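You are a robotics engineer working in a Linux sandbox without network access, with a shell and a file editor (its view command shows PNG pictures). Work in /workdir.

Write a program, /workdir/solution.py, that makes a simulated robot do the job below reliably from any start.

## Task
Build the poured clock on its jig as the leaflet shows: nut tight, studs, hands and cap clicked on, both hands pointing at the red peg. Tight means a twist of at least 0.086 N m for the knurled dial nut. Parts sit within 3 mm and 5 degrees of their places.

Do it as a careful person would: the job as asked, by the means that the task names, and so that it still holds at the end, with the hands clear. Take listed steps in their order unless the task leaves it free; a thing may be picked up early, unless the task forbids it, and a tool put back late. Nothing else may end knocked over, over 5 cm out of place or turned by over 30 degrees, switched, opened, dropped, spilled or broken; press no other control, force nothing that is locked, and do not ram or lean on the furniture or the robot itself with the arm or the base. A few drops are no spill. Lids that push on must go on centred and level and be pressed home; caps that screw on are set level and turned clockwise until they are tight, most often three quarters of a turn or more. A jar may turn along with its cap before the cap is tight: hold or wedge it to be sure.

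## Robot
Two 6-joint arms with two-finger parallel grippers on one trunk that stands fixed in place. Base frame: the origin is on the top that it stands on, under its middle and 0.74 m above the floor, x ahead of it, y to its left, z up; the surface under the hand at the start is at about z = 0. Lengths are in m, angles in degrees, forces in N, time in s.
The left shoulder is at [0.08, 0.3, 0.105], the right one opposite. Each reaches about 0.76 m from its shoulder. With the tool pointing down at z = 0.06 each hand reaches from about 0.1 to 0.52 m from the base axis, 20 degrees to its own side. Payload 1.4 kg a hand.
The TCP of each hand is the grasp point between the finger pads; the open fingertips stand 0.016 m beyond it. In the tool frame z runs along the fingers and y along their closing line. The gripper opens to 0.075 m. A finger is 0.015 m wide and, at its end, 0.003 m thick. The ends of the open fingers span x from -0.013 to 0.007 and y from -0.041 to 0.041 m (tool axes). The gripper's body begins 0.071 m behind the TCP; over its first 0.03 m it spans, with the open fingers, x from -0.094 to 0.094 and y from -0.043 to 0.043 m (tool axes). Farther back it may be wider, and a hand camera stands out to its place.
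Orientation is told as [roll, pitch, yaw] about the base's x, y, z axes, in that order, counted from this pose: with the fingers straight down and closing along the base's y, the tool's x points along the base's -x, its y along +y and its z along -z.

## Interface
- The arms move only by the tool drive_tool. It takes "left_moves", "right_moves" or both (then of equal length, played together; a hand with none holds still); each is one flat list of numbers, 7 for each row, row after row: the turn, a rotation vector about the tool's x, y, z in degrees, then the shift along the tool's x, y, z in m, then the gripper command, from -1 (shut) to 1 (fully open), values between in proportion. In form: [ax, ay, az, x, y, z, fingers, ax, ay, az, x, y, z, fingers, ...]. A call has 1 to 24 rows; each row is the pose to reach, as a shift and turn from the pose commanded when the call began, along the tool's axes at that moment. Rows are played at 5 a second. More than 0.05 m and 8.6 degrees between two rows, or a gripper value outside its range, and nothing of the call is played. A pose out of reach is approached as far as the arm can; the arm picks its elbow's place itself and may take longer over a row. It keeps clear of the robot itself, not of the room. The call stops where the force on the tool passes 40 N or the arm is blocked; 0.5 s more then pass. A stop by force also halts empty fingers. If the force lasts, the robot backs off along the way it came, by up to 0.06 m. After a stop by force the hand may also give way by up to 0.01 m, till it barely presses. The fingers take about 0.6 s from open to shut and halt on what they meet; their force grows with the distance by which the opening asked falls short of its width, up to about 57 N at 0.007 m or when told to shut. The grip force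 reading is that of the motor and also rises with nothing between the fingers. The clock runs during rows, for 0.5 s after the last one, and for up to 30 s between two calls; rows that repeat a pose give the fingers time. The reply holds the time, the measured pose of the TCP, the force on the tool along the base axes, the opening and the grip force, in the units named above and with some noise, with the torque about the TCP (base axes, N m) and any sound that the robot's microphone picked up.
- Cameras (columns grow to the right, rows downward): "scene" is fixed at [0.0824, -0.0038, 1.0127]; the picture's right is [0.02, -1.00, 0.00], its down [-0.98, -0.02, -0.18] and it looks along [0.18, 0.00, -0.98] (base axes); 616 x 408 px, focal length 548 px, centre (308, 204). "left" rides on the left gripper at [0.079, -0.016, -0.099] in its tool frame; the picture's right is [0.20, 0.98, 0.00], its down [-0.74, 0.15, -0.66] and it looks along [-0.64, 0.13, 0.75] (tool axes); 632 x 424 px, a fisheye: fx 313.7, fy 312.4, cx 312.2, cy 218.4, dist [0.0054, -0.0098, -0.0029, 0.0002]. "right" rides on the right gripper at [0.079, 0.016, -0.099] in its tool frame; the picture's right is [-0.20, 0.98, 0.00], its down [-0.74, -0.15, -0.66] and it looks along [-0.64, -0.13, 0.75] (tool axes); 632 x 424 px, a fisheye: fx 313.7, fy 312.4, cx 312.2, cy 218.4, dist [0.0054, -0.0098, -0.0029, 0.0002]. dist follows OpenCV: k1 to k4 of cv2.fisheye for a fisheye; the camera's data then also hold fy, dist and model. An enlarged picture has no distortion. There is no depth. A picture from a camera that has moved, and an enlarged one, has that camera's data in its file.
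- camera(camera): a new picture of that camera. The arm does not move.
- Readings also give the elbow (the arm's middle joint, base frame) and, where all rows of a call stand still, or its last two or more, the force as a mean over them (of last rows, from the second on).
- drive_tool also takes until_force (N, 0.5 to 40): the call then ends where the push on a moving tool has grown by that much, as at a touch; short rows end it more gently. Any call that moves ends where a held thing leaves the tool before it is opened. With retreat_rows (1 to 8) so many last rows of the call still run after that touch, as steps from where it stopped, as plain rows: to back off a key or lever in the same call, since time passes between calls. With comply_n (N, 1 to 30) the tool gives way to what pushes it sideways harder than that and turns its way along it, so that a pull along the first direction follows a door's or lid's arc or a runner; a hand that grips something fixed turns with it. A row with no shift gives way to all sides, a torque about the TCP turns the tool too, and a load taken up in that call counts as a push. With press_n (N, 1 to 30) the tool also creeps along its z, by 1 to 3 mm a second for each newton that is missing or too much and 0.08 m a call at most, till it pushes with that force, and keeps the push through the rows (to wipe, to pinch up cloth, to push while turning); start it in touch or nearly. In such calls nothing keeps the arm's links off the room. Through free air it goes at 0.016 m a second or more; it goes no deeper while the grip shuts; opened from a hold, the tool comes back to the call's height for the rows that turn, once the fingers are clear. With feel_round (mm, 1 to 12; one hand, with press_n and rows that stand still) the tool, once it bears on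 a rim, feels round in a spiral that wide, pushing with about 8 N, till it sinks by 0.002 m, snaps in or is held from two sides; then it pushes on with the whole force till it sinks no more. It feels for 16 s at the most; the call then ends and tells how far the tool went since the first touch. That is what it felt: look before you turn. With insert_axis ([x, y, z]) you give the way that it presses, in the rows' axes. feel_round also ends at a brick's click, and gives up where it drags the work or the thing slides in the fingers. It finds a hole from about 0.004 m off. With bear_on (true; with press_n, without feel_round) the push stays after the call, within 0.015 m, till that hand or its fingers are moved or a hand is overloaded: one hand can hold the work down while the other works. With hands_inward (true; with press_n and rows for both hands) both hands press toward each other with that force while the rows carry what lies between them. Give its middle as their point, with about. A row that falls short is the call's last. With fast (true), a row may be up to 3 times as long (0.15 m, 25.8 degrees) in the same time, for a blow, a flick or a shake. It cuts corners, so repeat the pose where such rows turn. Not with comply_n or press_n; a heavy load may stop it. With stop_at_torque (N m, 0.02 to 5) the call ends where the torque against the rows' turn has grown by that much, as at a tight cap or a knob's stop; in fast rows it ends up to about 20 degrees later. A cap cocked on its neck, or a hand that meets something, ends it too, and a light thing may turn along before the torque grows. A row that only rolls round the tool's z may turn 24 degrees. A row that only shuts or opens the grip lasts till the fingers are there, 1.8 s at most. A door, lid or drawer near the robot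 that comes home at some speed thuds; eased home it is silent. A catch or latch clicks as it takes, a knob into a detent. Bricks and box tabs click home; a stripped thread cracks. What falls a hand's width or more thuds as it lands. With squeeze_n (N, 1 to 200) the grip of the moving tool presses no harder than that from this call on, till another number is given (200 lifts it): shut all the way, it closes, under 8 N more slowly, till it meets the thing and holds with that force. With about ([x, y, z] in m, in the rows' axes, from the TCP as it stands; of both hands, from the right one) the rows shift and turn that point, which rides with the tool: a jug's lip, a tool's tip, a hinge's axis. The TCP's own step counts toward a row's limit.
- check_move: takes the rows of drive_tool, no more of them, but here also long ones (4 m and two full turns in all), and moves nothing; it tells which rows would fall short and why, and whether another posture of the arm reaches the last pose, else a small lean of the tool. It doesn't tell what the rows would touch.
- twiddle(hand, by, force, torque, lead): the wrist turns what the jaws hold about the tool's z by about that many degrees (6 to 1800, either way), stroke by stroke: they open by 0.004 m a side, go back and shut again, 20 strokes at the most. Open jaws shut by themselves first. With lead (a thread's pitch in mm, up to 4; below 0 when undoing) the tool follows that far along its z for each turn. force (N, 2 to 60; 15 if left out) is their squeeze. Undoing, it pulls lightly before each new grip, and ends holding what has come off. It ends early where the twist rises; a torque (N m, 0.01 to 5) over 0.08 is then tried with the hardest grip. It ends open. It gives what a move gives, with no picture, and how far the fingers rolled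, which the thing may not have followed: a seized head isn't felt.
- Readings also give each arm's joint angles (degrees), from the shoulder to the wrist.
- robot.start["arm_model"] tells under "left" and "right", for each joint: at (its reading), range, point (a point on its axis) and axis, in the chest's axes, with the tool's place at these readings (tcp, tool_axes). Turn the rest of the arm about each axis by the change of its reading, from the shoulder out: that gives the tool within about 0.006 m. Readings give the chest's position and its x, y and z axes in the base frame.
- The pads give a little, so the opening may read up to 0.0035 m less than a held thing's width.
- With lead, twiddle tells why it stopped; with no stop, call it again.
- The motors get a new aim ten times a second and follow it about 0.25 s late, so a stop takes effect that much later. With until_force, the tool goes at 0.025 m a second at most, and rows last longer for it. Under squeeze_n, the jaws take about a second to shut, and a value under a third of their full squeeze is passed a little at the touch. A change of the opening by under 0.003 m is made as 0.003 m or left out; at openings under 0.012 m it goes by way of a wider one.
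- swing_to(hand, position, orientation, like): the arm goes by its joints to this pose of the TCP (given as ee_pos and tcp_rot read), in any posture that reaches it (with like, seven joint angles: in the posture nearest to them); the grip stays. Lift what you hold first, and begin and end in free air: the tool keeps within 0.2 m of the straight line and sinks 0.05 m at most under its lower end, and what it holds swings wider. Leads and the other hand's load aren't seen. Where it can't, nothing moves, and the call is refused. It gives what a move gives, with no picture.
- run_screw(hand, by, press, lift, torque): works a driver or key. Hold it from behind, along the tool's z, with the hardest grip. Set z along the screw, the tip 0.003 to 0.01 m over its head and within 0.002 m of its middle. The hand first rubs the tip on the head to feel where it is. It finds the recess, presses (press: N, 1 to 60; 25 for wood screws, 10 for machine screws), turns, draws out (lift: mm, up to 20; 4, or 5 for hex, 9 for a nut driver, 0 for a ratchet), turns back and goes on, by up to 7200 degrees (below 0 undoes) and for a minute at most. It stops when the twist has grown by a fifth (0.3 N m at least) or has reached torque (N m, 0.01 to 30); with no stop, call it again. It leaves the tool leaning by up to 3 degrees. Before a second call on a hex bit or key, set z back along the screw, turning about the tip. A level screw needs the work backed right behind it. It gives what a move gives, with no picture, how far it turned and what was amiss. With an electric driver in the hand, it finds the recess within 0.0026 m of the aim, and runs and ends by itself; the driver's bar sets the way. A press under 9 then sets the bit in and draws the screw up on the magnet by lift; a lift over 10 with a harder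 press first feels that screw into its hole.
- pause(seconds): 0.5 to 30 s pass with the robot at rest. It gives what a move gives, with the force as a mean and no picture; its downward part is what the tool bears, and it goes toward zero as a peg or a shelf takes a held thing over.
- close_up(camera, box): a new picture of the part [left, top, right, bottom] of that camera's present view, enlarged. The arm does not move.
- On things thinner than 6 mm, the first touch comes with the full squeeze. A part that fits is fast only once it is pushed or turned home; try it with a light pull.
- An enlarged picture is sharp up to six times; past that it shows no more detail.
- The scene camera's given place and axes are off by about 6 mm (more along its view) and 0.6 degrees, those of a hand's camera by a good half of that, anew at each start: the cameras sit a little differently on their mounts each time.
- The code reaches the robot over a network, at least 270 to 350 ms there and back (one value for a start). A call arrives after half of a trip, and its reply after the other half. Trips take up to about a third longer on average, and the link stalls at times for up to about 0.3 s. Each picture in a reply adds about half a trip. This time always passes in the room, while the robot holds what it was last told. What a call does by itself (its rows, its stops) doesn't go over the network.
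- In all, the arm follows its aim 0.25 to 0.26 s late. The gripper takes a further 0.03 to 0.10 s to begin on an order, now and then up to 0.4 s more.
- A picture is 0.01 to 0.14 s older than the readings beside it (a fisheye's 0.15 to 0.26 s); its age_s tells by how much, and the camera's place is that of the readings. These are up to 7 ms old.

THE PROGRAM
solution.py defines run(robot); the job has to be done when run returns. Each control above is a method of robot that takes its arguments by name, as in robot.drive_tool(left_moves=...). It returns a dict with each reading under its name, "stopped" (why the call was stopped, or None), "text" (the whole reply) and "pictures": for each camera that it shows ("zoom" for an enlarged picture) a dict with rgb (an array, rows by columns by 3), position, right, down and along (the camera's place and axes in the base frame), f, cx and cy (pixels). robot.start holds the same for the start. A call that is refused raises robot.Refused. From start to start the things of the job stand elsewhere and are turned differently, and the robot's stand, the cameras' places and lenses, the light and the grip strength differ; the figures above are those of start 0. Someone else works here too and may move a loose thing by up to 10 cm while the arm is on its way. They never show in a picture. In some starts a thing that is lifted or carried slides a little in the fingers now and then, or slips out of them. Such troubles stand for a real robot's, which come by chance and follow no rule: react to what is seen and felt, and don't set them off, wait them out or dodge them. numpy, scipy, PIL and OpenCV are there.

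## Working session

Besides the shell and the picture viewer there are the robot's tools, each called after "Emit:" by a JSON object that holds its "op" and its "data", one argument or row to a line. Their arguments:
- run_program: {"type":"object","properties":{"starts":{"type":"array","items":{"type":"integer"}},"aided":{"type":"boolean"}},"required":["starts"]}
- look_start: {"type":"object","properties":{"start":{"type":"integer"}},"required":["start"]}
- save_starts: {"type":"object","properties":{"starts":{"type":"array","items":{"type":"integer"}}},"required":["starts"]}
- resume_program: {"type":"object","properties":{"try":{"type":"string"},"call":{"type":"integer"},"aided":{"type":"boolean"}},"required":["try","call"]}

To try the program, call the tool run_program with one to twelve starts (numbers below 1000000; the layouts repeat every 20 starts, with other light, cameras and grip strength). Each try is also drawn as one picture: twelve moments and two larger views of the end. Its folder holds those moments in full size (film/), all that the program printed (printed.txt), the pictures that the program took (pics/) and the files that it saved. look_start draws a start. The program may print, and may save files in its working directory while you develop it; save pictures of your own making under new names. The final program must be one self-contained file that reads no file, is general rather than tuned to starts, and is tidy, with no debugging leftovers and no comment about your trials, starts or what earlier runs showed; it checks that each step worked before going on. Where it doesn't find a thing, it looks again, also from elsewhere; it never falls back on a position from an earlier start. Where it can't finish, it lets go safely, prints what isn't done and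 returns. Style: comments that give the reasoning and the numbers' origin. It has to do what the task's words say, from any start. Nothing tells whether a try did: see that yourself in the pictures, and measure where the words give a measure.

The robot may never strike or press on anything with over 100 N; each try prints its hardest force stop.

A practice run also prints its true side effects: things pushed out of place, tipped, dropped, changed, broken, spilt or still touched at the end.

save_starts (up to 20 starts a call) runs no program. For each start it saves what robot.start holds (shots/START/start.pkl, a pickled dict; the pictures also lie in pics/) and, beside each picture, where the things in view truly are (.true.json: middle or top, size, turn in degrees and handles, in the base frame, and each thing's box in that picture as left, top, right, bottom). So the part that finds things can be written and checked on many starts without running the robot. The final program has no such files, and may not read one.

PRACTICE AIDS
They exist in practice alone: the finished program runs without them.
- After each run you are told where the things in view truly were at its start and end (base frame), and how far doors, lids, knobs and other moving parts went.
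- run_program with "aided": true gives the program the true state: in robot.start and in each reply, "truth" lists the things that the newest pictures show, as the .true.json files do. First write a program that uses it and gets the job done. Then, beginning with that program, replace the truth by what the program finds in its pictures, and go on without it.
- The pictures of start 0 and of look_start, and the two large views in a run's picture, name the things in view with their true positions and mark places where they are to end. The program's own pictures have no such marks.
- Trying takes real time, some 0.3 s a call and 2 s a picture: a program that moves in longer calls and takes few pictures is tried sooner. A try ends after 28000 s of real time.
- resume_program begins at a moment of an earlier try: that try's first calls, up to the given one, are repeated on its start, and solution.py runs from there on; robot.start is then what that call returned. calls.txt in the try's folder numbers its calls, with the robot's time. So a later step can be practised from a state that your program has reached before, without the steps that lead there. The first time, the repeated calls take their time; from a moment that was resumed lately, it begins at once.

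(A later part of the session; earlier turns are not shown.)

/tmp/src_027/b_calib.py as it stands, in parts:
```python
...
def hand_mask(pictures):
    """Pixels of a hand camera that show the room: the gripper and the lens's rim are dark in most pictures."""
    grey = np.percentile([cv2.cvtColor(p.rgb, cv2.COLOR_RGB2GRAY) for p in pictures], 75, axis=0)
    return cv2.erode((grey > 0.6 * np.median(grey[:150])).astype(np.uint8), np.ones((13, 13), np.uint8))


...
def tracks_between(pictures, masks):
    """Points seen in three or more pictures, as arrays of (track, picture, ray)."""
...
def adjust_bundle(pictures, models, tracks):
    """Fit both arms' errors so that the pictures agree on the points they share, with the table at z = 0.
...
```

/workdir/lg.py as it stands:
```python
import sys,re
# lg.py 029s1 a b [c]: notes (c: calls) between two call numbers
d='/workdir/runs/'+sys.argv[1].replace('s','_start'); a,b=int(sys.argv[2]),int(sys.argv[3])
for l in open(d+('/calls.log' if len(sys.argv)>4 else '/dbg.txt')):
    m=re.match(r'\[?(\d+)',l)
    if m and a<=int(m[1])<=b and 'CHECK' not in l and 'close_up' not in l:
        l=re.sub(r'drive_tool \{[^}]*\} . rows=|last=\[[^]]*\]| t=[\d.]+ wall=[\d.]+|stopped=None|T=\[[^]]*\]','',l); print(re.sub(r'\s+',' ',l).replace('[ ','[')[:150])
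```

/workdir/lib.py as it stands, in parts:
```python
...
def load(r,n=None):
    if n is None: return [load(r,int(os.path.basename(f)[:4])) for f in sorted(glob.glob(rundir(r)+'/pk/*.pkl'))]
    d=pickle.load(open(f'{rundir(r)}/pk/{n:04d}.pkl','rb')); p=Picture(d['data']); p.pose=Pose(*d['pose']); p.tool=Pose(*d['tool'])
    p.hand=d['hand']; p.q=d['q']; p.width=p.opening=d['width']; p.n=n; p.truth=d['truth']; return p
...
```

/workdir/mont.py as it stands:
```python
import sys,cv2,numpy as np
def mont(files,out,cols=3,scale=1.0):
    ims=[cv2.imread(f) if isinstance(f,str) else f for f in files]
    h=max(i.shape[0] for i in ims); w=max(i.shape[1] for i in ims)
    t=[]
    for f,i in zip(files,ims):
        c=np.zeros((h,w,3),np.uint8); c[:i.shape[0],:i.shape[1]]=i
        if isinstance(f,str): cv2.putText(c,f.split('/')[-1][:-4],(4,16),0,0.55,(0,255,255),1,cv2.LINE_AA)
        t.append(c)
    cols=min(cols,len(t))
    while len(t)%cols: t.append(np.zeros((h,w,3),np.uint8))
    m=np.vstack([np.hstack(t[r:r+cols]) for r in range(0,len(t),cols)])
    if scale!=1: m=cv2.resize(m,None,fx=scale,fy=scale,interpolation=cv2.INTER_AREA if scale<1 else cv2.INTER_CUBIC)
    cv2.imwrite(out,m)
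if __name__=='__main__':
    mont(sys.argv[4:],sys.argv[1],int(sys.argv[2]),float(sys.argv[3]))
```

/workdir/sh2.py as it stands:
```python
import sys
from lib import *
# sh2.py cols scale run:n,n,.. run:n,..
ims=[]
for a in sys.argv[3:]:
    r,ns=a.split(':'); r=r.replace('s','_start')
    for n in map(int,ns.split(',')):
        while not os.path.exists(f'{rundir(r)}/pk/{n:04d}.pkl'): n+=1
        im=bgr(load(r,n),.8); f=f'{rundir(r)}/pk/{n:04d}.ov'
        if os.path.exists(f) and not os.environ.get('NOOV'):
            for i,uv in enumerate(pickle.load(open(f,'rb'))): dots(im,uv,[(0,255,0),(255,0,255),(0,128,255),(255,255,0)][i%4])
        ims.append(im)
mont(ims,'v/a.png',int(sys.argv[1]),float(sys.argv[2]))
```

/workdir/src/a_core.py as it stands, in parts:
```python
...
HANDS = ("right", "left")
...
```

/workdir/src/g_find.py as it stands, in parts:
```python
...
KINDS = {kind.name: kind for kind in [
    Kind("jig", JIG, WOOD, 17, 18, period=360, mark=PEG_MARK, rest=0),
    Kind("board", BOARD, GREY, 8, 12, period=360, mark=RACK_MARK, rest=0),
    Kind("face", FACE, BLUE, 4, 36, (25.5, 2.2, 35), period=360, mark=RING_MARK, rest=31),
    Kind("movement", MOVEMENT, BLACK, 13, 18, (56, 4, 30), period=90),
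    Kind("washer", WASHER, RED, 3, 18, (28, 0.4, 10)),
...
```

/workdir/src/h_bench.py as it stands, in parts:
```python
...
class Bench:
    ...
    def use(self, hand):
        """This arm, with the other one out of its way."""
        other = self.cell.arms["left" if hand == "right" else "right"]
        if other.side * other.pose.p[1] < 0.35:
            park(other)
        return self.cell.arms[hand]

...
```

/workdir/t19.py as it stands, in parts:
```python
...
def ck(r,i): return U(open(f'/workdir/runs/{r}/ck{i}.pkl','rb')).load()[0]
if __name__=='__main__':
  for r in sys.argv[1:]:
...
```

Emit:
{"op": "run_program", "data": {
  "starts": [33,25,28,32,39,27]
}}

```text
start 33: the program ran to its end; ended at 3416 s after 1227 calls; force stops 0; side effects: none; picture: runs/039_start33/film.png
truly, at the start (base frame, m): clock jig middle [0.334, 0.001, 0.023], turned -96.0 degrees; clock movement middle [0.314, -0.172, 0.036], turned 166.0 degrees; rubber washer middle [0.306, -0.249, 0.018], turned -85.0 degrees; poured clock face middle [0.312, 0.281, 0.034], turned -53.0 degrees; knurled dial nut middle [0.274, -0.365, 0.013], turned -132.0 degrees; hour stud middle [0.278, -0.159, 0.016], turned 175.0 degrees; hour stud middle [0.241, -0.202, 0.02], turned -85.0 degrees; hour stud middle [0.27, -0.25, 0.016], turned 153.0 degrees; hour stud middle [0.229, -0.302, 0.016], turned -150.0 degrees; short hour hand middle [0.39, -0.242, 0.02], turned -85.0 degrees; long minute hand middle [0.381, -0.298, 0.02], turned -85.0 degrees; centre cap middle [0.331, -0.356, 0.014], turned 7.0 degrees; clock face board middle [0.312, 0.281, 0.016], turned -53.0 degrees; clock parts board middle [0.326, -0.248, 0.011], turned -85.0 degrees; purple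 t-shirt middle [0.568, 0.397, 0.035], its own corners (two of the hem, then the upper outer ends) [[0.649, 0.392, 0.002], [0.573, 0.374, 0.001], [0.552, 0.495, 0.001], [0.629, 0.324, 0.003]], the middle of its top edge [0.476, 0.45, 0.002], 17% lying open; pair of blue shorts middle [0.583, -0.434, 0.034], its own corners (two of the hem, then the upper outer ends) [[0.629, -0.444, 0.001], [0.62, -0.315, 0.001], [0.516, -0.316, 0.006], [0.49, -0.464, 0.002]], the middle of its top edge [0.563, -0.358, 0.001], 18% lying open
truly, at the end (base frame, m): clock jig middle [0.334, 0.001, 0.023], turned -96.0 degrees; clock movement middle [0.335, 0.0, 0.045], turned -96.0 degrees; poured clock face middle [0.335, 0.001, 0.04], turned -96.0 degrees; knurled dial nut middle [0.335, 0.0, 0.047], turned -105.0 degrees; hour stud middle [0.275, 0.007, 0.046], turned 66.0 degrees; hour stud middle [0.338, -0.091, 0.007], turned -145.0 degrees; hour stud middle [0.394, -0.006, 0.046], turned 171.0 degrees; hour stud middle [0.341, 0.06, 0.046], turned -151.0 degrees; short hour hand middle [0.39, -0.242, 0.02], turned -85.0 degrees; long minute hand middle [0.381, -0.298, 0.02], turned -85.0 degrees; centre cap middle [0.331, -0.355, 0.014], turned 7.0 degrees; clock face board middle [0.312, 0.281, 0.016], turned -53.0 degrees; clock parts board middle [0.326, -0.247, 0.011], turned -85.0 degrees; purple t-shirt middle [0.568, 0.397, 0.035], its own corners (two of the hem, then the upper outer ends) [[0.649, 0.392, 0.002], [0.573, 0.374, 0.001], [0.552, 0.495, 0.001], [0.629, 0.324, 0.003]], the middle of its top edge [0.476, 0.45, 0.002], 17% lying open; pair of blue shorts middle [0.583, -0.434, 0.034], its own corners (two of the hem, then the upper outer ends) [[0.629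, -0.444, 0.001], [0.62, -0.315, 0.001], [0.516, -0.316, 0.006], [0.49, -0.464, 0.002]], the middle of its top edge [0.563, -0.358, 0.001], 18% lying open
Stopped, as the fingers have missed the stud. Not done: stud 4 clicked in; hour hand clicked on, pointing at the peg; minute hand clicked on, pointing at the peg; cap clicked on, with both hands still at the peg.

start 25: the program ran to its end; ended at 1379 s after 476 calls; force stops 0; side effects: none; picture: runs/039_start25/film.png
truly, at the start (base frame, m): clock jig middle [0.312, -0.053, 0.023], turned -90.0 degrees; clock movement middle [0.319, -0.225, 0.036], turned -2.0 degrees; rubber washer middle [0.312, -0.306, 0.018], turned -93.0 degrees; poured clock face middle [0.327, 0.168, 0.034], turned -85.0 degrees; knurled dial nut middle [0.253, -0.388, 0.013], turned -93.0 degrees; hour stud middle [0.256, -0.208, 0.02], turned -93.0 degrees; hour stud middle [0.254, -0.25, 0.02], turned -93.0 degrees; hour stud middle [0.252, -0.292, 0.02], turned -93.0 degrees; hour stud middle [0.294, -0.368, 0.016], turned -75.0 degrees; short hour hand middle [0.396, -0.309, 0.02], turned -93.0 degrees; long minute hand middle [0.38, -0.364, 0.02], turned -93.0 degrees; centre cap middle [0.308, -0.4, 0.014], turned -93.0 degrees; clock parts board middle [0.332, -0.306, 0.011], turned -93.0 degrees; clock face board middle [0.327, 0.168, 0.016], turned -85.0 degrees; purple t-shirt middle [0.568, 0.347, 0.035], its own corners (two of the hem, then the upper outer ends) [[0.649, 0.342, 0.002], [0.573, 0.324, 0.001], [0.552, 0.445, 0.001], [0.629, 0.274, 0.003]], the middle of its top edge [0.476, 0.4, 0.002], 17% lying open; pair of blue shorts middle [0.583, -0.484, 0.034], its own corners (two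 of the hem, then the upper outer ends) [[0.629, -0.494, 0.001], [0.62, -0.365, 0.001], [0.516, -0.366, 0.006], [0.49, -0.514, 0.002]], the middle of its top edge [0.563, -0.408, 0.001], 18% lying open
truly, at the end (base frame, m): clock jig middle [0.312, -0.053, 0.023], turned -90.0 degrees; clock movement middle [0.324, -0.365, 0.045], turned 76.0 degrees; rubber washer middle [0.312, -0.306, 0.018], turned -93.0 degrees; poured clock face middle [0.327, 0.168, 0.034], turned -85.0 degrees; knurled dial nut middle [0.253, -0.388, 0.013], turned -93.0 degrees; hour stud middle [0.256, -0.208, 0.02], turned -93.0 degrees; hour stud middle [0.254, -0.25, 0.02], turned -93.0 degrees; hour stud middle [0.253, -0.292, 0.02], turned -93.0 degrees; hour stud middle [0.294, -0.368, 0.016], turned -75.0 degrees; short hour hand middle [0.396, -0.309, 0.02], turned -93.0 degrees; long minute hand middle [0.376, -0.363, 0.034], turned -94.0 degrees; centre cap middle [0.308, -0.4, 0.014], turned -93.0 degrees; clock parts board middle [0.332, -0.306, 0.011], turned -93.0 degrees; clock face board middle [0.327, 0.168, 0.016], turned -85.0 degrees; purple t-shirt middle [0.568, 0.347, 0.035], its own corners (two of the hem, then the upper outer ends) [[0.649, 0.342, 0.002], [0.573, 0.324, 0.001], [0.552, 0.445, 0.001], [0.629, 0.274, 0.003]], the middle of its top edge [0.476, 0.4, 0.002], 17% lying open; pair of blue shorts middle [0.583, -0.484, 0.034], its own corners (two of the hem, then the upper outer ends) [[0.629, -0.494, 0.001], [0.62, -0.365, 0.001], [0.516, -0.366, 0.006], [0.49, -0.514, 0.002]], the middle of its top edge [0.563, -0.408, 0.001], 18% lying open
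Stopped, as the movement is nowhere to be seen. Not done: movement in the nest; washer on the shaft; face on the shaft and the peg; nut tight; stud 1 clicked in; stud 2 clicked in; stud 3 clicked in; stud 4 clicked in; hour hand clicked on, pointing at the peg; minute hand clicked on, pointing at the peg; cap clicked on, with both hands still at the peg.

start 28: the program ran to its end; ended at 1391 s after 554 calls; force stops 0; side effects: none; picture: runs/039_start28/film.png
truly, at the start (base frame, m): clock jig middle [0.312, -0.003, 0.023], turned -90.0 degrees; clock movement middle [0.366, -0.18, 0.036], turned 77.0 degrees; rubber washer middle [0.307, -0.253, 0.018], turned -90.0 degrees; poured clock face middle [0.307, 0.264, 0.034], turned -89.0 degrees; knurled dial nut middle [0.252, -0.338, 0.013], turned -90.0 degrees; hour stud middle [0.247, -0.158, 0.02], turned -90.0 degrees; hour stud middle [0.247, -0.2, 0.02], turned -90.0 degrees; hour stud middle [0.247, -0.242, 0.02], turned -90.0 degrees; hour stud middle [0.247, -0.284, 0.02], turned -90.0 degrees; short hour hand middle [0.391, -0.253, 0.02], turned -90.0 degrees; long minute hand middle [0.377, -0.308, 0.02], turned -90.0 degrees; centre cap middle [0.297, -0.359, 0.014], turned -122.0 degrees; clock face board middle [0.307, 0.264, 0.016], turned -89.0 degrees; clock parts board middle [0.327, -0.253, 0.011], turned -90.0 degrees; purple t-shirt middle [0.568, 0.397, 0.035], its own corners (two of the hem, then the upper outer ends) [[0.649, 0.392, 0.002], [0.573, 0.374, 0.001], [0.552, 0.495, 0.001], [0.629, 0.324, 0.003]], the middle of its top edge [0.476, 0.45, 0.002], 17% lying open; pair of blue shorts middle [0.583, -0.434, 0.034], its own corners (two of the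 hem, then the upper outer ends) [[0.629, -0.444, 0.001], [0.62, -0.315, 0.001], [0.516, -0.316, 0.006], [0.49, -0.464, 0.002]], the middle of its top edge [0.563, -0.358, 0.001], 18% lying open
truly, at the end (base frame, m): clock jig middle [0.312, -0.003, 0.023], turned -90.0 degrees; clock movement middle [0.311, -0.002, 0.045], turned 180.0 degrees; poured clock face middle [0.311, -0.001, 0.04], turned -90.0 degrees; knurled dial nut middle [0.311, -0.002, 0.047], turned -20.0 degrees; hour stud middle [0.31, -0.061, 0.046], turned -86.0 degrees; hour stud middle [0.251, -0.001, 0.046], turned -58.0 degrees; hour stud middle [0.311, 0.059, 0.046], turned -28.0 degrees; hour stud middle [0.371, -0.002, 0.046], turned -13.0 degrees; short hour hand middle [0.33, -0.002, 0.056], turned -90.0 degrees; long minute hand middle [0.341, -0.002, 0.064], turned -90.0 degrees; centre cap middle [0.311, -0.002, 0.073], turned -66.0 degrees; clock face board middle [0.307, 0.264, 0.016], turned -89.0 degrees; clock parts board middle [0.327, -0.253, 0.011], turned -90.0 degrees; purple t-shirt middle [0.568, 0.397, 0.035], its own corners (two of the hem, then the upper outer ends) [[0.649, 0.392, 0.002], [0.573, 0.374, 0.001], [0.552, 0.495, 0.001], [0.629, 0.324, 0.003]], the middle of its top edge [0.476, 0.45, 0.002], 17% lying open; pair of blue shorts middle [0.583, -0.434, 0.034], its own corners (two of the hem, then the upper outer ends) [[0.629, -0.444, 0.001], [0.62, -0.315, 0.001], [0.516, -0.316, 0.006], [0.49, -0.464, 0.002]], the middle of its top edge [0.563, -0.358, 0.001], 18% lying open
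The clock is built.

start 32: the program ran to its end; ended at 1742 s after 676 calls; force stops 0; side effects: none; picture: runs/039_start32/film.png
truly, at the start (base frame, m): clock jig middle [0.312, -0.003, 0.023], turned -90.0 degrees; clock movement middle [0.386, -0.181, 0.036], turned 100.0 degrees; rubber washer middle [0.307, -0.253, 0.018], turned -90.0 degrees; poured clock face middle [0.331, 0.228, 0.034], turned -73.0 degrees; knurled dial nut middle [0.252, -0.338, 0.013], turned -90.0 degrees; hour stud middle [0.247, -0.158, 0.02], turned -90.0 degrees; hour stud middle [0.247, -0.2, 0.02], turned -90.0 degrees; hour stud middle [0.247, -0.242, 0.02], turned -90.0 degrees; hour stud middle [0.225, -0.299, 0.016], turned 14.0 degrees; short hour hand middle [0.391, -0.253, 0.02], turned -90.0 degrees; long minute hand middle [0.377, -0.308, 0.02], turned -90.0 degrees; centre cap middle [0.306, -0.369, 0.014], turned -134.0 degrees; clock parts board middle [0.327, -0.253, 0.011], turned -90.0 degrees; clock face board middle [0.331, 0.228, 0.016], turned -73.0 degrees; purple t-shirt middle [0.568, 0.397, 0.035], its own corners (two of the hem, then the upper outer ends) [[0.649, 0.392, 0.002], [0.573, 0.374, 0.001], [0.552, 0.495, 0.001], [0.629, 0.324, 0.003]], the middle of its top edge [0.476, 0.45, 0.002], 17% lying open; pair of blue shorts middle [0.583, -0.434, 0.034], its own corners (two of the hem, then the upper outer ends) [[0.629, -0.444, 0.001], [0.62, -0.315, 0.001], [0.516, -0.316, 0.006], [0.49, -0.464, 0.002]], the middle of its top edge [0.563, -0.358, 0.001], 18% lying open
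truly, at the end (base frame, m): clock jig middle [0.312, -0.003, 0.023], turned -90.0 degrees; clock movement middle [0.311, -0.003, 0.045], turned 180.0 degrees; poured clock face middle [0.311, -0.002, 0.04], turned -90.0 degrees; knurled dial nut middle [0.311, -0.003, 0.047], turned -21.0 degrees; hour stud middle [0.311, -0.062, 0.046], turned -75.0 degrees; hour stud middle [0.251, -0.002, 0.046], turned -58.0 degrees; hour stud middle [0.371, -0.002, 0.046], turned -33.0 degrees; hour stud middle [0.311, 0.058, 0.046], turned 17.0 degrees; short hour hand middle [0.33, -0.003, 0.056], turned -91.0 degrees; long minute hand middle [0.341, -0.002, 0.064], turned -90.0 degrees; centre cap middle [0.311, -0.003, 0.073], turned -74.0 degrees; clock parts board middle [0.327, -0.253, 0.011], turned -90.0 degrees; clock face board middle [0.331, 0.228, 0.016], turned -73.0 degrees; purple t-shirt middle [0.568, 0.397, 0.035], its own corners (two of the hem, then the upper outer ends) [[0.649, 0.392, 0.002], [0.573, 0.374, 0.001], [0.552, 0.495, 0.001], [0.629, 0.324, 0.003]], the middle of its top edge [0.476, 0.45, 0.002], 17% lying open; pair of blue shorts middle [0.583, -0.434, 0.034], its own corners (two of the hem, then the upper outer ends) [[0.629, -0.444, 0.001], [0.62, -0.315, 0.001], [0.516, -0.316, 0.006], [0.49, -0.464, 0.002]], the middle of its top edge [0.563, -0.358, 0.001], 18% lying open
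The clock is built.

start 39: the program ran to its end; ended at 1429 s after 554 calls; force stops 0; side effects: none; picture: runs/039_start39/film.png
truly, at the start (base frame, m): clock jig middle [0.312, 0.047, 0.023], turned -90.0 degrees; clock movement middle [0.357, -0.121, 0.036], turned -90.0 degrees; rubber washer middle [0.307, -0.203, 0.018], turned -90.0 degrees; poured clock face middle [0.293, 0.273, 0.034], turned -79.0 degrees; knurled dial nut middle [0.229, -0.302, 0.013], turned 52.0 degrees; hour stud middle [0.275, -0.103, 0.016], turned 167.0 degrees; hour stud middle [0.247, -0.15, 0.02], turned -90.0 degrees; hour stud middle [0.247, -0.192, 0.02], turned -90.0 degrees; hour stud middle [0.247, -0.234, 0.02], turned -90.0 degrees; short hour hand middle [0.391, -0.203, 0.02], turned -90.0 degrees; long minute hand middle [0.377, -0.258, 0.02], turned -90.0 degrees; centre cap middle [0.315, -0.259, 0.014], turned 71.0 degrees; clock face board middle [0.293, 0.273, 0.016], turned -79.0 degrees; clock parts board middle [0.327, -0.203, 0.011], turned -90.0 degrees; pair of blue shorts middle [0.583, -0.384, 0.034], its own corners (two of the hem, then the upper outer ends) [[0.629, -0.394, 0.001], [0.62, -0.265, 0.001], [0.516, -0.266, 0.006], [0.49, -0.414, 0.002]], the middle of its top edge [0.563, -0.308, 0.001], 18% lying open; purple t-shirt middle [0.568, 0.447, 0.035], its own corners (two of the hem, then the upper outer ends) [[0.649, 0.442, 0.002], [0.573, 0.424, 0.001], [0.552, 0.545, 0.001], [0.629, 0.374, 0.003]], the middle of its top edge [0.476, 0.5, 0.002], 17% lying open
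truly, at the end (base frame, m): clock jig middle [0.312, 0.047, 0.023], turned -90.0 degrees; clock movement middle [0.312, 0.047, 0.045], turned -1.0 degrees; rubber washer middle [0.312, 0.048, 0.036], turned -71.0 degrees; poured clock face middle [0.312, 0.048, 0.04], turned -91.0 degrees; knurled dial nut middle [0.312, 0.047, 0.047], turned 33.0 degrees; hour stud middle [0.311, -0.012, 0.046], turned -161.0 degrees; hour stud middle [0.252, 0.049, 0.046], turned -75.0 degrees; hour stud middle [0.313, 0.108, 0.046], turned -57.0 degrees; hour stud middle [0.372, 0.047, 0.046], turned -32.0 degrees; short hour hand middle [0.331, 0.047, 0.056], turned -91.0 degrees; long minute hand middle [0.342, 0.047, 0.064], turned -91.0 degrees; centre cap middle [0.312, 0.047, 0.073], turned 102.0 degrees; clock face board middle [0.293, 0.273, 0.016], turned -79.0 degrees; clock parts board middle [0.327, -0.203, 0.011], turned -90.0 degrees; purple t-shirt middle [0.568, 0.447, 0.035], its own corners (two of the hem, then the upper outer ends) [[0.649, 0.442, 0.002], [0.573, 0.424, 0.001], [0.552, 0.545, 0.001], [0.629, 0.374, 0.003]], the middle of its top edge [0.476, 0.5, 0.002], 17% lying open; pair of blue shorts middle [0.583, -0.384, 0.034], its own corners (two of the hem, then the upper outer ends) [[0.629, -0.394, 0.001], [0.62, -0.265, 0.001], [0.516, -0.266, 0.006], [0.49, -0.414, 0.002]], the middle of its top edge [0.563, -0.308, 0.001], 18% lying open
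The clock is built.

start 27: the program ran to its end; ended at 3005 s after 1312 calls; force stops 2, the hardest at 40 N; side effects: none; picture: runs/039_start27/film.png
truly, at the start (base frame, m): clock jig middle [0.273, -0.054, 0.023], turned -108.0 degrees; clock movement middle [0.338, -0.199, 0.036], turned 5.0 degrees; rubber washer middle [0.307, -0.303, 0.018], turned -90.0 degrees; poured clock face middle [0.331, 0.251, 0.034], turned -105.0 degrees; knurled dial nut middle [0.252, -0.388, 0.013], turned -90.0 degrees; hour stud middle [0.247, -0.208, 0.02], turned -90.0 degrees; hour stud middle [0.162, -0.245, 0.007], turned 161.0 degrees; hour stud middle [0.247, -0.292, 0.02], turned -90.0 degrees; hour stud middle [0.15, -0.321, 0.007], turned 89.0 degrees; short hour hand middle [0.391, -0.303, 0.02], turned -90.0 degrees; long minute hand middle [0.377, -0.358, 0.02], turned -90.0 degrees; centre cap middle [0.29, -0.418, 0.014], turned 76.0 degrees; clock parts board middle [0.327, -0.303, 0.011], turned -90.0 degrees; clock face board middle [0.331, 0.251, 0.016], turned -105.0 degrees; purple t-shirt middle [0.568, 0.347, 0.035], its own corners (two of the hem, then the upper outer ends) [[0.649, 0.342, 0.002], [0.573, 0.324, 0.001], [0.552, 0.445, 0.001], [0.629, 0.274, 0.003]], the middle of its top edge [0.476, 0.4, 0.002], 17% lying open; pair of blue shorts middle [0.583, -0.484, 0.034], its own corners (two of the hem, then the upper outer ends) [[0.629, -0.494, 0.001], [0.62, -0.365, 0.001], [0.516, -0.366, 0.006], [0.49, -0.514, 0.002]], the middle of its top edge [0.563, -0.408, 0.001], 18% lying open
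truly, at the end (base frame, m): clock jig middle [0.273, -0.054, 0.023], turned -109.0 degrees; clock movement middle [0.274, -0.053, 0.045], turned 71.0 degrees; poured clock face middle [0.273, -0.053, 0.04], turned -108.0 degrees; knurled dial nut middle [0.274, -0.053, 0.047], turned -40.0 degrees; hour stud middle [0.292, 0.004, 0.046], turned -75.0 degrees; hour stud middle [0.216, -0.035, 0.046], turned 153.0 degrees; hour stud middle [0.33, -0.072, 0.046], turned -30.0 degrees; hour stud middle [0.199, -0.471, 0.007], turned 34.0 degrees; short hour hand middle [0.391, -0.303, 0.02], turned -90.0 degrees; long minute hand middle [0.377, -0.358, 0.02], turned -90.0 degrees; centre cap middle [0.29, -0.418, 0.014], turned 76.0 degrees; clock parts board middle [0.327, -0.303, 0.011], turned -90.0 degrees; clock face board middle [0.331, 0.251, 0.016], turned -105.0 degrees; purple t-shirt middle [0.568, 0.347, 0.035], its own corners (two of the hem, then the upper outer ends) [[0.649, 0.342, 0.002], [0.573, 0.324, 0.001], [0.552, 0.445, 0.001], [0.629, 0.274, 0.003]], the middle of its top edge [0.476, 0.4, 0.002], 17% lying open; pair of blue shorts middle [0.583, -0.484, 0.034], its own corners (two of the hem, then the upper outer ends) [[0.629, -0.494, 0.001], [0.62, -0.365, 0.001], [0.516, -0.366, 0.006], [0.49, -0.514, 0.002]], the middle of its top edge [0.563, -0.408, 0.001], 18% lying open
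Stopped, as the fingers do not get down to the stud. Not done: stud 4 clicked in; hour hand clicked on, pointing at the peg; minute hand clicked on, pointing at the peg; cap clicked on, with both hands still at the peg.
```

```bash
cd /workdir && python3 lg.py 039s25 60 200 | grep -v "seen" | head -30 | cut -c1-130
```

```text
[68] bundle 1561 7048 table 169 play rms [0.5 0.6 0.7 0.5 0.6 0.4] 
[68] bundle miss 0.18 
[70] right fix 0.98 [-0.3 0. -1. ] [-1. -0.2 -0.7] 
[72] left fix 0.91 [0.4 0.6 -1.5] [0.2 -0.5 0. ] 
[72] ===== movement 0 
[75] spot movement 0.66 [312.9 -225.3 9. ] 0.00 [-1.8 -1.1 -0. ] 
[77] plan movement 0.69 (310,-225,30 y-0 l16) 68.00 (309,-55,39 y90 l16) 
[79] spot movement 0.49 [310.9 -223.9 9. ] 0.00 [-2. 1.4 -0. ] 
[81] miss [0.3 0.1 0. ] 
[82] width 56.00 
[83] spot movement 0.38 [308.8 -223. 9. ] 0.00 [-2.1 0.9 -0. ] 
[85] hold movement 0.35 [0.1 0.5 -0.1] [-0. 0.7 -0.4] 
[85] NOTE slid movement 0.86 [6.8 -0.2 -5. ] [0.5 1.5 -5.7] 
[88] hold movement 0.70 [0.2 -0.1 -0.1] [0.1 -0.4 0.3] 
[88] line up 0.31 [306.8 -55.4 18. ] [-0.9 -2.9 -13.8] [-0. -0.1 0.3] 
[90] hold movement 0.72 [0.1 -0.1 -0.2] [0.1 0.3 0.1] 
[90] line up 0.37 [306.3 -54.8 18. ] [-0.9 -0.8 -12.5] [0.4 -0.4 -0.2] 
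[92] sink 4.00 [-0.5 -0.2 0.5] [0. 0.9 1.3] 
[93] laid [-0.9 -0.2 3.6] [0.2 -1. 10. ] 
[97] spot movement 0.26 [308.7 -55.4 18. ] 0.00 [2.4 -0.6 -0. ] 
[167] follow jig 0.31 0.31 [-0.1 0. 0. ] 
[167] follow board 0.47 0.39 [3. -3. 0.] 
[170] spot movement 0.38 [309.9 -56.7 23.3] 15.62 [0.6 -3. 0.1] 
[172] plan movement 0.96 (313,-56,44 y3 l0) 68.00 (309,-55,39 y90 l16) 
[175] spot movement 0.40 [312.2 -53.8 23.7] 16.33 [2.3 2.9 0.4] 
[177] miss [-0.6 -0.4 0.2] 
[178] width 56.00 
[179] spot movement 0.32 [311.3 -53.5 23.3] 16.22 [-0.9 0.8 -0.5] 
[181] hold movement 0.29 [0.1 0. -0. ] [0.3 -0.2 0.2] 
[181] NOTE slid movement 0.45 [0.5 -0.3 -2.3] [-2.3 9.1 -1.2] 
```

```bash
cd /workdir && grep -E "LOST|=====|plan|set down" runs/039_start33/dbg.txt | sed -n '12,70p' | tr -s ' ' | cut -c1-100
```

```text
[332] ===== stud 8
[341] plan stud 0.61 (228,-304,33 y47 l16) 26.00 (341,58,62 y45 l16)
[368] ===== stud 10
[378] plan stud 0.15 (239,-203,37 y32 l16) 26.00 (274,6,62 y45 l16)
[388] LOST the stud is not in the fingers
[473] plan stud 6.74 (270,-161,25 y15 l48) 26.00 (216,-94,19 y120 l-32)
[485] set down [ 0.2 -0.1 -0.4] [-0.4 -0.6 1.2]
[510] plan stud 9.65 (222,-110,17 y114 l44) 26.00 (253,-290,35 y-45 l-32)
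[525] set down [0.3 1.3 0.5] [-0.1 -2.2 3. ]
[542] plan stud 0.47 (248,-285,37 y-28 l16) 26.00 (274,6,62 y45 l16)
[567] ===== stud 12
[668] plan stud 5.49 (321,-64,59 y45 l48) 26.00 (211,-85,20 y120 l-32)
[675] LOST the fingers have missed the stud
[762] plan stud 5.51 (322,-64,59 y45 l48) 26.00 (211,-84,20 y120 l-32)
[769] LOST the fingers have missed the stud
[857] plan stud 5.52 (322,-65,59 y45 l48) 26.00 (211,-84,20 y120 l-32)
[864] LOST the fingers have missed the stud
[951] plan stud 5.59 (322,-65,59 y45 l48) 26.00 (211,-84,20 y120 l-32)
[958] LOST the fingers have missed the stud
[1122] plan stud 5.40 (322,-64,59 y45 l48) 26.00 (211,-84,20 y120 l-32)
[1129] LOST the fingers have missed the stud
[1217] plan stud 5.56 (323,-65,59 y45 l48) 26.00 (211,-85,20 y120 l-32)
[1224] LOST the fingers have missed the stud
 self.take(arm, thing, *plan[:2], square)
```

```bash
cd /workdir && python3 sh2.py 3 0.75 039s25:75,79,83,85,88,90; head -20 runs/039_start25/dbg.txt | grep -E "seen (jig|move|board|wash|face)" | cut -c1-100
```

```text
[72]   seen jig 1.01 [308.8 -52.5   0. ] -0.19 0.00
[72]   seen board 0.94 [ 324.9 -303.6    0. ] -4.82 0.00
[72]   seen board 0.48 [322.2 147.6   0. ] -175.68 0.00
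[72]   seen face 1.29 [324.6 168.2  31. ] 4.57 0.00
[72]   seen movement 1.36 [ 314.7 -224.2    9. ] 87.99 0.00
[72]   seen movement 0.38 [  65.7 -280.2    1.3] 40.99 7.89
[72]   seen washer 1.66 [ 307.9 -305.2    9. ] 0.00 0.00
```

View /workdir/v/a.png

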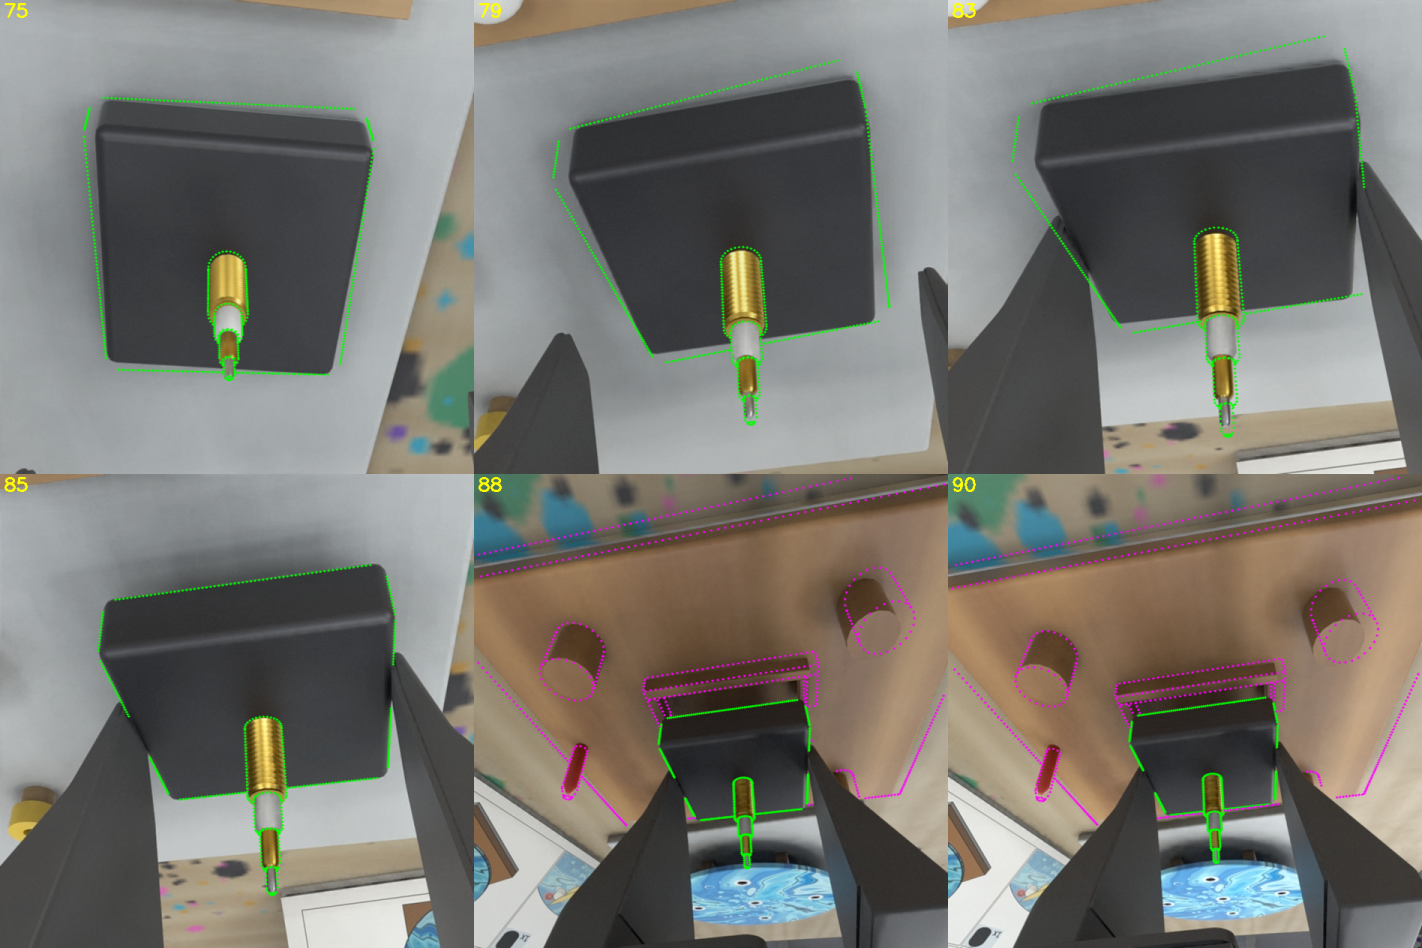

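```bash
cd /workdir && sed -n '/^def adjust_bundle/,$p' src/b_calib.py; grep -h "bundle [0-9]" runs/03[579]*/dbg.txt | cut -c1-60; grep -n "PRIOR\|SPREAD" src/a_core.py | head
```

```text
def adjust_bundle(pictures, models, tracks):
    """Fit both arms' errors so that the pictures agree on the points they share, with the table at z = 0.

    Each picture may also lie a little off the model, as the joints have play.
    Returns the median miss in pixels.
    """
    track, shot, ray = tracks
    count, n, k = track.max() + 1, len(pictures), len(ERROR_MEAN)
    spread = np.r_[np.tile(ERROR_SPREAD, 2), np.tile([0.07, 0.07, 0.15, 0.5 * MM, 0.5 * MM, 0.3 * MM], n)]
    mean = np.r_[np.tile(ERROR_MEAN, 2), np.zeros(6 * n)]
    state = np.zeros(len(spread))  # in units of the spread

    def cameras():
        """Poses, and their derivatives (turn in radians, shift) by the state."""
        values, poses, slope = mean + state * spread, [], np.zeros((n, 6, len(state)))
        for i, picture in enumerate(pictures):
            first, own = k * HANDS.index(picture.hand), slice(2 * k + 6 * i, 2 * k + 6 * i + 6)
            errors, model = values[first:first + k], models[picture.hand]
            pose = model.camera(picture.q, picture.given, errors)
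            if i not in slopes:
                nudged = [model.camera(picture.q, picture.given, errors + d) for d in np.diag(0.01 * ERROR_SPREAD)]
                slopes[i] = 100 * np.array([np.r_[np.radians(turn_of(c.R @ pose.R.T)), c.p - pose.p] for c in nudged]).T
            slope[i, :, first:first + k] = slopes[i]
            slope[i, :, own] = np.diag(np.r_[np.radians(spread[own][:3]), spread[own][3:]])
            poses.append(Pose(pose.p + values[own][3:], turn(values[own][:3]) @ pose.R))
        return np.array([c.R for c in poses]), np.array([c.p for c in poses]), slope

    def home_miss(state):
        """The readings are good to some millimetres at the start pose; that ties the fit to the base frame."""
        errors = (mean + state * spread)[:2 * k].reshape(2, k)
        return np.ravel([models[hand].correction(models[hand].home, own) @ models[hand].tool.p - models[hand].tool.p
                         for hand, own in zip(HANDS, errors)]) / (4 * MM)

    def by_track(values):
        total = np.zeros((count,) + values.shape[1:])
        np.add.at(total, track, values)
        return total

    slopes, points = {}, None
    home_slope = np.array([home_miss(d) - home_miss(state) for d in 0.01 * np.eye(len(state))]).T / 0.01
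    # The limit beyond which a miss (radians) counts as a false match shrinks as the fit settles.
    for lap, limit in enumerate([0.05] * 3 + [0.015] * 3 + [0.005] * 3 + [0.002] * 7):
        R, p, slope = cameras()
        sight = np.einsum("nij,nj->ni", R[shot], ray)
        if lap < 4:
            across = np.eye(3) - sight[:, :, None] * sight[:, None, :]
            points = np.linalg.solve(by_track(across) + 1e-4 * np.eye(3),
                                     by_track(across @ p[shot][..., None]) + [[0.35e-4], [0], [0]])[..., 0]
        toward = points[track] - p[shot]
        far = np.maximum(np.linalg.norm(toward, axis=1), 0.05)
        miss = unit(toward) - sight
        size = np.linalg.norm(miss, axis=1)
        weight = 1 / np.sqrt(1 + (size / limit) ** 2) / max(0.002, limit / 3)
        by_point = (np.eye(3) - toward[:, :, None] * toward[:, None, :] / far[:, None, None] ** 2)
        by_point *= (weight / far)[:, None, None]
        by_camera = np.concatenate([skew(sight) * weight[:, None, None], -by_point], 2)
        miss = (miss * weight[:, None])[..., None]
        point_normal = by_track(by_point.transpose(0, 2, 1) @ by_point) + 4 * np.eye(3)
        point_pull = by_track(by_point.transpose(0, 2, 1) @ miss)
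        if lap >= 7:
            # The paint spots are the largest cluster of points near the table's level: hold them to z = 0.
            level = points[:, 2]
            low = level[np.abs(level) < 0.015] if lap < 12 else np.zeros(1)
            top = low[np.argmax((np.abs(low[:, None] - low) < 2 * MM).sum(1))]
            on_table = (np.abs(level - top) < (3 if lap < 12 else 1.5) * MM) / (1 * MM) ** 2
            point_normal[:, 2, 2] += on_table
            point_pull[:, 2, 0] += on_table * level
        # Schur complement: the points are eliminated, leaving a small system in the state.
        camera_normal, camera_pull, mixed = np.zeros((n, 6, n, 6)), np.zeros((n, 6, 1)), np.zeros((count, n, 6, 3))
        np.add.at(camera_normal, (shot, slice(None), shot), by_camera.transpose(0, 2, 1) @ by_camera)
        np.add.at(camera_pull, shot, by_camera.transpose(0, 2, 1) @ miss)
        mixed[track, shot] = by_camera.transpose(0, 2, 1) @ by_point
        mixed, inverse = mixed.reshape(count, 6 * n, 3), np.linalg.inv(point_normal)
        normal = camera_normal.reshape(6 * n, -1) - np.tensordot(mixed @ inverse, mixed, ([0, 2], [0, 2]))
        pull = camera_pull.ravel() - (mixed @ inverse @ point_pull).sum(0).ravel()
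        slope = slope.reshape(6 * n, -1)
        step = -np.linalg.solve(slope.T @ normal @ slope + home_slope.T @ home_slope + np.eye(len(state)),
                                slope.T @ pull + home_slope.T @ home_miss(state) + state)
        state = state + step
        points = points - (inverse @ (point_pull + mixed.transpose(0, 2, 1) @ (slope @ step)[:, None]))[..., 0]
    for i, hand in enumerate(HANDS):
        models[hand].errors = (mean + state * spread)[i * k:(i + 1) * k]
    for picture, axes, place in zip(pictures, *cameras()[:2]):
        picture.pose = Pose(place, axes)
    note("bundle", count, len(track), "table", int((on_table > 0).sum()), "play rms", state[2 * k:].reshape(-1, 6).std(0),
         "\n per pic", np.bincount(shot[size < 0.003], minlength=n), "\n z", np.histogram(points[points[:, 0] < 0.44, 2] / MM, np.arange(-3.5, 40))[0])
    return float(np.median(size) * pictures[0].focal[0])
[68] bundle 1484 6388 table 361 play rms [0.5 0.6 0.5 0.5 0.
[68] bundle 1582 6859 table 335 play rms [0.5 0.6 0.6 0.5 0.
[68] bundle 1630 6797 table 324 play rms [0.5 0.7 0.6 0.5 0.
[68] bundle 1687 7453 table 296 play rms [0.5 0.5 0.6 0.6 0.
[68] bundle 1532 6609 table 247 play rms [0.5 0.6 0.6 0.6 0.
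[68] bundle 1589 7269 table 268 play rms [0.4 0.6 0.5 0.6 0.
[68] bundle 1433 6175 table 238 play rms [0.5 0.5 0.4 0.5 0.
[68] bundle 1640 7146 table 284 play rms [0.5 0.5 0.6 0.6 0.
[68] bundle 1539 6503 table 288 play rms [0.5 0.5 0.7 0.5 0.
[68] bundle 1667 7292 table 345 play rms [0.4 0.5 0.4 0.4 0.
[68] bundle 1664 7084 table 340 play rms [0.5 0.5 0.7 0.6 0.
[68] bundle 1539 6670 table 235 play rms [0.5 0.7 0.6 0.6 0.
[68] bundle 1561 7048 table 169 play rms [0.5 0.6 0.7 0.5 0.
[68] bundle 1617 6956 table 374 play rms [0.6 0.5 0.6 0.5 0.
[68] bundle 1579 6830 table 306 play rms [0.5 0.6 0.7 0.6 0.
[68] bundle 1466 6435 table 266 play rms [0.4 0.7 0.6 0.4 0.
[68] bundle 1674 7112 table 322 play rms [0.5 0.5 0.5 0.5 0.
[68] bundle 1380 5852 table 272 play rms [0.5 0.5 0.6 0.5 0.
167:ERROR_SPREAD = np.r_[[2.5] * 6, 0.001, 0.05, 0.1, 0.2, 0.2, 0.2, 1.0, 1.0, 0.01, [15 * MM] * 3, [0.3] * 3, [5 * MM] * 3]
```

```bash
cd /workdir && for r in 039_start25 039_start28 039_start33 039_start27 037_start22; do grep -A1 "^ z" runs/$r/dbg.txt | tr -s ' \n' ' ' | cut -c1-125; echo; done; ls runs/039_start25/pk | head -3; ls runs/039_start25/ | head -20 | tr '\n' ' '; cat lib.py | head -30; sed -n 1,62p src/b_calib.py | grep -v '^$' | head -56
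```

```text
 z [ 1 0 21 119 13 0 0 1 2 2 3 3 5 1 4 1 1 9 4 7 9 3 2 3 0 3 1 2 0 1 0 0 0 2 22 141 315 170 33 4 0 0 0] [68] bundle miss 0.18

 z [ 0 0 3 167 3 0 0 0 4 1 3 3 2 0 2 2 1 2 3 1 4 1 3 11 7 7 7 3 5 3 1 2 0 0 0 1 1 13 85 474 49 4 0] [68] bundle miss 0.19 

 z [ 0 0 0 178 2 1 0 0 2 2 2 3 2 2 0 9 4 2 3 3 7 1 7 10 8 5 6 10 7 5 0 0 0 0 2 2 2 17 85 459 38 4 3] [68] bundle miss 0.17 

 z [ 0 0 2 236 2 0 0 3 2 1 2 4 3 3 4 8 2 2 4 1 0 8 5 3 3 5 6 3 3 2 2 0 0 0 0 2 6 11 71 420 42 10 1] [68] bundle miss 0.18 

 z [ 0 0 1 125 1 0 1 0 2 2 1 2 4 1 3 2 2 1 0 4 2 5 1 6 9 7 5 7 2 8 3 0 3 3 2 1 4 7 97 517 22 5 1] [68] bundle miss 0.17 

0002.pkl
0004.pkl
0007.pkl
calls.log calls.txt ck0.pkl dbg.txt film film.png pics pk printed.txt solution.py import glob,pickle,sys,os
exec(''.join(open(f).read() for f in sorted(glob.glob('/workdir/src/*.py'))))
np.set_printoptions(precision=2,suppress=True,linewidth=200)
def note(*w): print(*[f'{x:.2f}' if isinstance(x,float) else x for x in w])
from mont import mont
def rundir(r=None):
    return sorted(glob.glob('/workdir/runs/*' if r is None else f'/workdir/runs/{r}' if '_' in str(r) else f'/workdir/runs/{int(r):03d}_*'))[-1]
def load(r,n=None):
    if n is None: return [load(r,int(os.path.basename(f)[:4])) for f in sorted(glob.glob(rundir(r)+'/pk/*.pkl'))]
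    d=pickle.load(open(f'{rundir(r)}/pk/{n:04d}.pkl','rb')); p=Picture(d['data']); p.pose=Pose(*d['pose']); p.tool=Pose(*d['tool'])
    p.hand=d['hand']; p.q=d['q']; p.width=p.opening=d['width']; p.n=n; p.truth=d['truth']; return p
def bgr(p,gamma=1,label=True):
    im=(255*(p.rgb[:,:,::-1]/255.)**gamma).astype(np.uint8).copy()
    if label and hasattr(p,'n'): cv2.putText(im,str(p.n),(5,22),0,0.8,(0,255,255),2)
    return im
def dots(im,uv,col=(0,255,0),r=1):
    for u in np.reshape(uv,(-1,2)):
        if np.all(np.abs(u)<5000): cv2.circle(im,tuple(int(round(x*16)) for x in u),int(r*16),col,-1,cv2.LINE_AA,4)
    return im
def overlay(p,items,gamma=1,im=None):
    im=bgr(p,gamma) if im is None else im; e=Edges(p)
    for it in items: dots(im,e.outline(*it)[1])
    return im
class FakeRobot:
    def __init__(s,n=6): s.start=pickle.load(open(f'/workdir/shots/{n}/start.pkl','rb'))
def survey_of(n):
    d=pickle.load(open(f'/workdir/sv/{n}.pkl','rb')); out=[]
    for k,(p_,R_) in d['poses'].items():
        e=pickle.load(open(f"{d['dir']}/pk/{k:04d}.pkl",'rb')); p=Picture(e['data']); p.pose=Pose(p_,R_); p.hand=e['hand']; p.q=e['q']; p.n=k; p.opening=e['width']
        p.tool=Pose(*e['tool']); p.tool=p.pose@Pose(*e['pose']).inv()@p.tool; out.append(p)
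# ---------------------------------------------------------------- self-calibration
def hand_mask(pictures):
    """Pixels of a hand camera that show the room: the gripper and the lens's rim are dark in most pictures."""
    grey = np.percentile([cv2.cvtColor(p.rgb, cv2.COLOR_RGB2GRAY) for p in pictures], 75, axis=0)
    return cv2.erode((grey > 0.6 * np.median(grey[:150])).astype(np.uint8), np.ones((13, 13), np.uint8))
def landmarks(picture, mask):
    """SIFT points as (pixels, descriptors): of the plain picture, and of the table seen as from straight above."""
    sift = cv2.SIFT_create(900, contrastThreshold=0.02, enable_precise_upscale=True)
    grey = cv2.cvtColor(picture.rgb, cv2.COLOR_RGB2GRAY)
    step, half = 0.8 * MM, 420
    def table(pixels):
        offset = (pixels - half) * [step, -step]
        return flat(picture.pose.p, 0.01) + np.concatenate([offset, 0 * offset[..., :1]], -1)
    grid = np.stack(np.meshgrid(np.arange(2 * half), np.arange(2 * half)), -1)
    source = picture.project(table(grid)).astype(np.float32)
    seen = cv2.remap(mask, source, None, cv2.INTER_NEAREST) * (np.linalg.norm(grid - half, axis=-1) < half)
    plan = cv2.remap(grey, source, None, cv2.INTER_CUBIC)
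    found = []
    for image, valid, back in ((grey, mask, lambda uv: uv),
                               (plan, cv2.erode(seen.astype(np.uint8), np.ones((9, 9), np.uint8)),
                                lambda uv: picture.project(table(uv)))):
        points, descriptors = sift.detectAndCompute(image, valid)
        if len(points) < 2:
            found.append((np.zeros((0, 3)), np.zeros((0, 128), np.float32)))
        else:
            found.append((picture.rays(back(np.array([p.pt for p in points]))), descriptors))
    return found
def tracks_between(pictures, masks):
    """Points seen in three or more pictures, as arrays of (track, picture, ray)."""
    marks = [landmarks(p, masks[p.hand]) for p in pictures]
    parent = {}
    def root(key):
        while parent.setdefault(key, key) != key:
            key = parent[key]
        return key
    matcher = cv2.BFMatcher()
    for i, j in itertools.combinations(range(len(pictures)), 2):
        pairs = []
        for kind in (0, 1):
            if min(len(marks[i][kind][0]), len(marks[j][kind][0])) > 1:
                pairs += [(kind, m.queryIdx, m.trainIdx)
                          for m, other in matcher.knnMatch(marks[i][kind][1], marks[j][kind][1], k=2)
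                          if m.distance < 0.7 * other.distance]
        if len(pairs) < 15:
            continue
        a = np.array([marks[i][kind][0][m] for kind, m, _ in pairs])
        b = np.array([marks[j][kind][0][n] for kind, _, n in pairs])
        _, agree = cv2.findEssentialMat(a[:, :2] / a[:, 2:], b[:, :2] / b[:, 2:], np.eye(3), cv2.RANSAC, 0.999, 0.003)
        if agree is not None and agree.sum() >= 12:
            for kind, m, n in itertools.compress(pairs, agree.ravel()):
                parent[root((i, kind, m))] = root((j, kind, n))
    groups = {}
    for key in list(parent):
        groups.setdefault(root(key), []).append(key)
    groups = [g for g in groups.values() if len(g) >= 3 and len({key[0] for key in g}) == len(g)]
```

```bash
cd /workdir && cat t19.py | head -14; cat > t41.py <<'E'
from lib import *
import io
def ck(run,i=0):
    class U(pickle.Unpickler):
        def persistent_load(s,p): return globals()[p[1]] if p[0]=='g' else KINDS[p[1]] if p[0]=='k' else None
    return U(open(f'runs/{run}/ck{i}.pkl','rb')).load()[0]
def setup(run):
    b=ck(run); ns=[int(f[:4]) for f in sorted(os.listdir(f'runs/{run}/pk')) if f.endswith('pkl')][:26]
    ps=[load(run,n) for n in ns]; f=f'sv/tr_{run}.pkl'
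    if not os.path.exists(f):
        own={h:[p for p in ps if p.hand==h] for h in HANDS}
        pickle.dump(tracks_between(ps,{h:hand_mask(own[h]) for h in HANDS}),open(f,'wb'))
    return b,ps,pickle.load(open(f,'rb'))
if __name__=='__main__':
    src=open('src/b_calib.py').read().replace("        if lap >= 7:\n","        DBG.append(points.copy())\n        if lap >= 7:\n"); DBG=[]; exec(src)
    note=lambda *w:0
    b,ps,tr=setup(sys.argv[1]); adjust_bundle(ps,{h:a.model for h,a in b.cell.arms.items()},tr)
    import matplotlib; matplotlib.use('Agg'); import matplotlib.pyplot as plt
    f,ax=plt.subplots(2,3,figsize=(13,6))
    for i,l in enumerate((7,10,15)):
        P=DBG[l]*1000; P=P[(P[:,0]<600)]
        ax[0,i].scatter(P[:,1],P[:,2],s=3,c=P[:,0]); ax[1,i].scatter(P[:,0],P[:,2],s=3,c=P[:,1]); ax[0,i].set_ylim(-30,50); ax[1,i].set_ylim(-30,50); ax[0,i].set_xlim(-600,600); ax[1,i].set_xlim(0,600)
    plt.tight_layout(); plt.savefig('v/a.png',dpi=80)
E
python3 t41.py 039_start25
```

```text
from lib import *
import lib,sys,re,io
np.set_printoptions(precision=2,suppress=True)
class U(pickle.Unpickler):
    def find_class(s,m,n): return getattr(lib,n) if hasattr(lib,n) and 'numpy' not in m else super().find_class(m,n)
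    def persistent_load(s,p): return getattr(lib,p[1]) if p[0]=='g' else KINDS[p[1]] if p[0]=='k' else None
def ck(r,i): return U(open(f'/workdir/runs/{r}/ck{i}.pkl','rb')).load()[0]
if __name__=='__main__':
  for r in sys.argv[1:]:
    b=ck(r,0)
    for h in HANDS:
        arm=b.cell.arms[h]; rows=[]
        for f in sorted(glob.glob(f'runs/{r}/pk/*.pkl')):
            d=pickle.load(open(f,'rb')); n=int(f[-8:-4])Traceback (most recent call last):
  File "/workdir/t41.py", line 18, in <module>
    import matplotlib; matplotlib.use('Agg'); import matplotlib.pyplot as plt
    ^^^^^^^^^^^^^^^^^
ModuleNotFoundError: No module named 'matplotlib'
```

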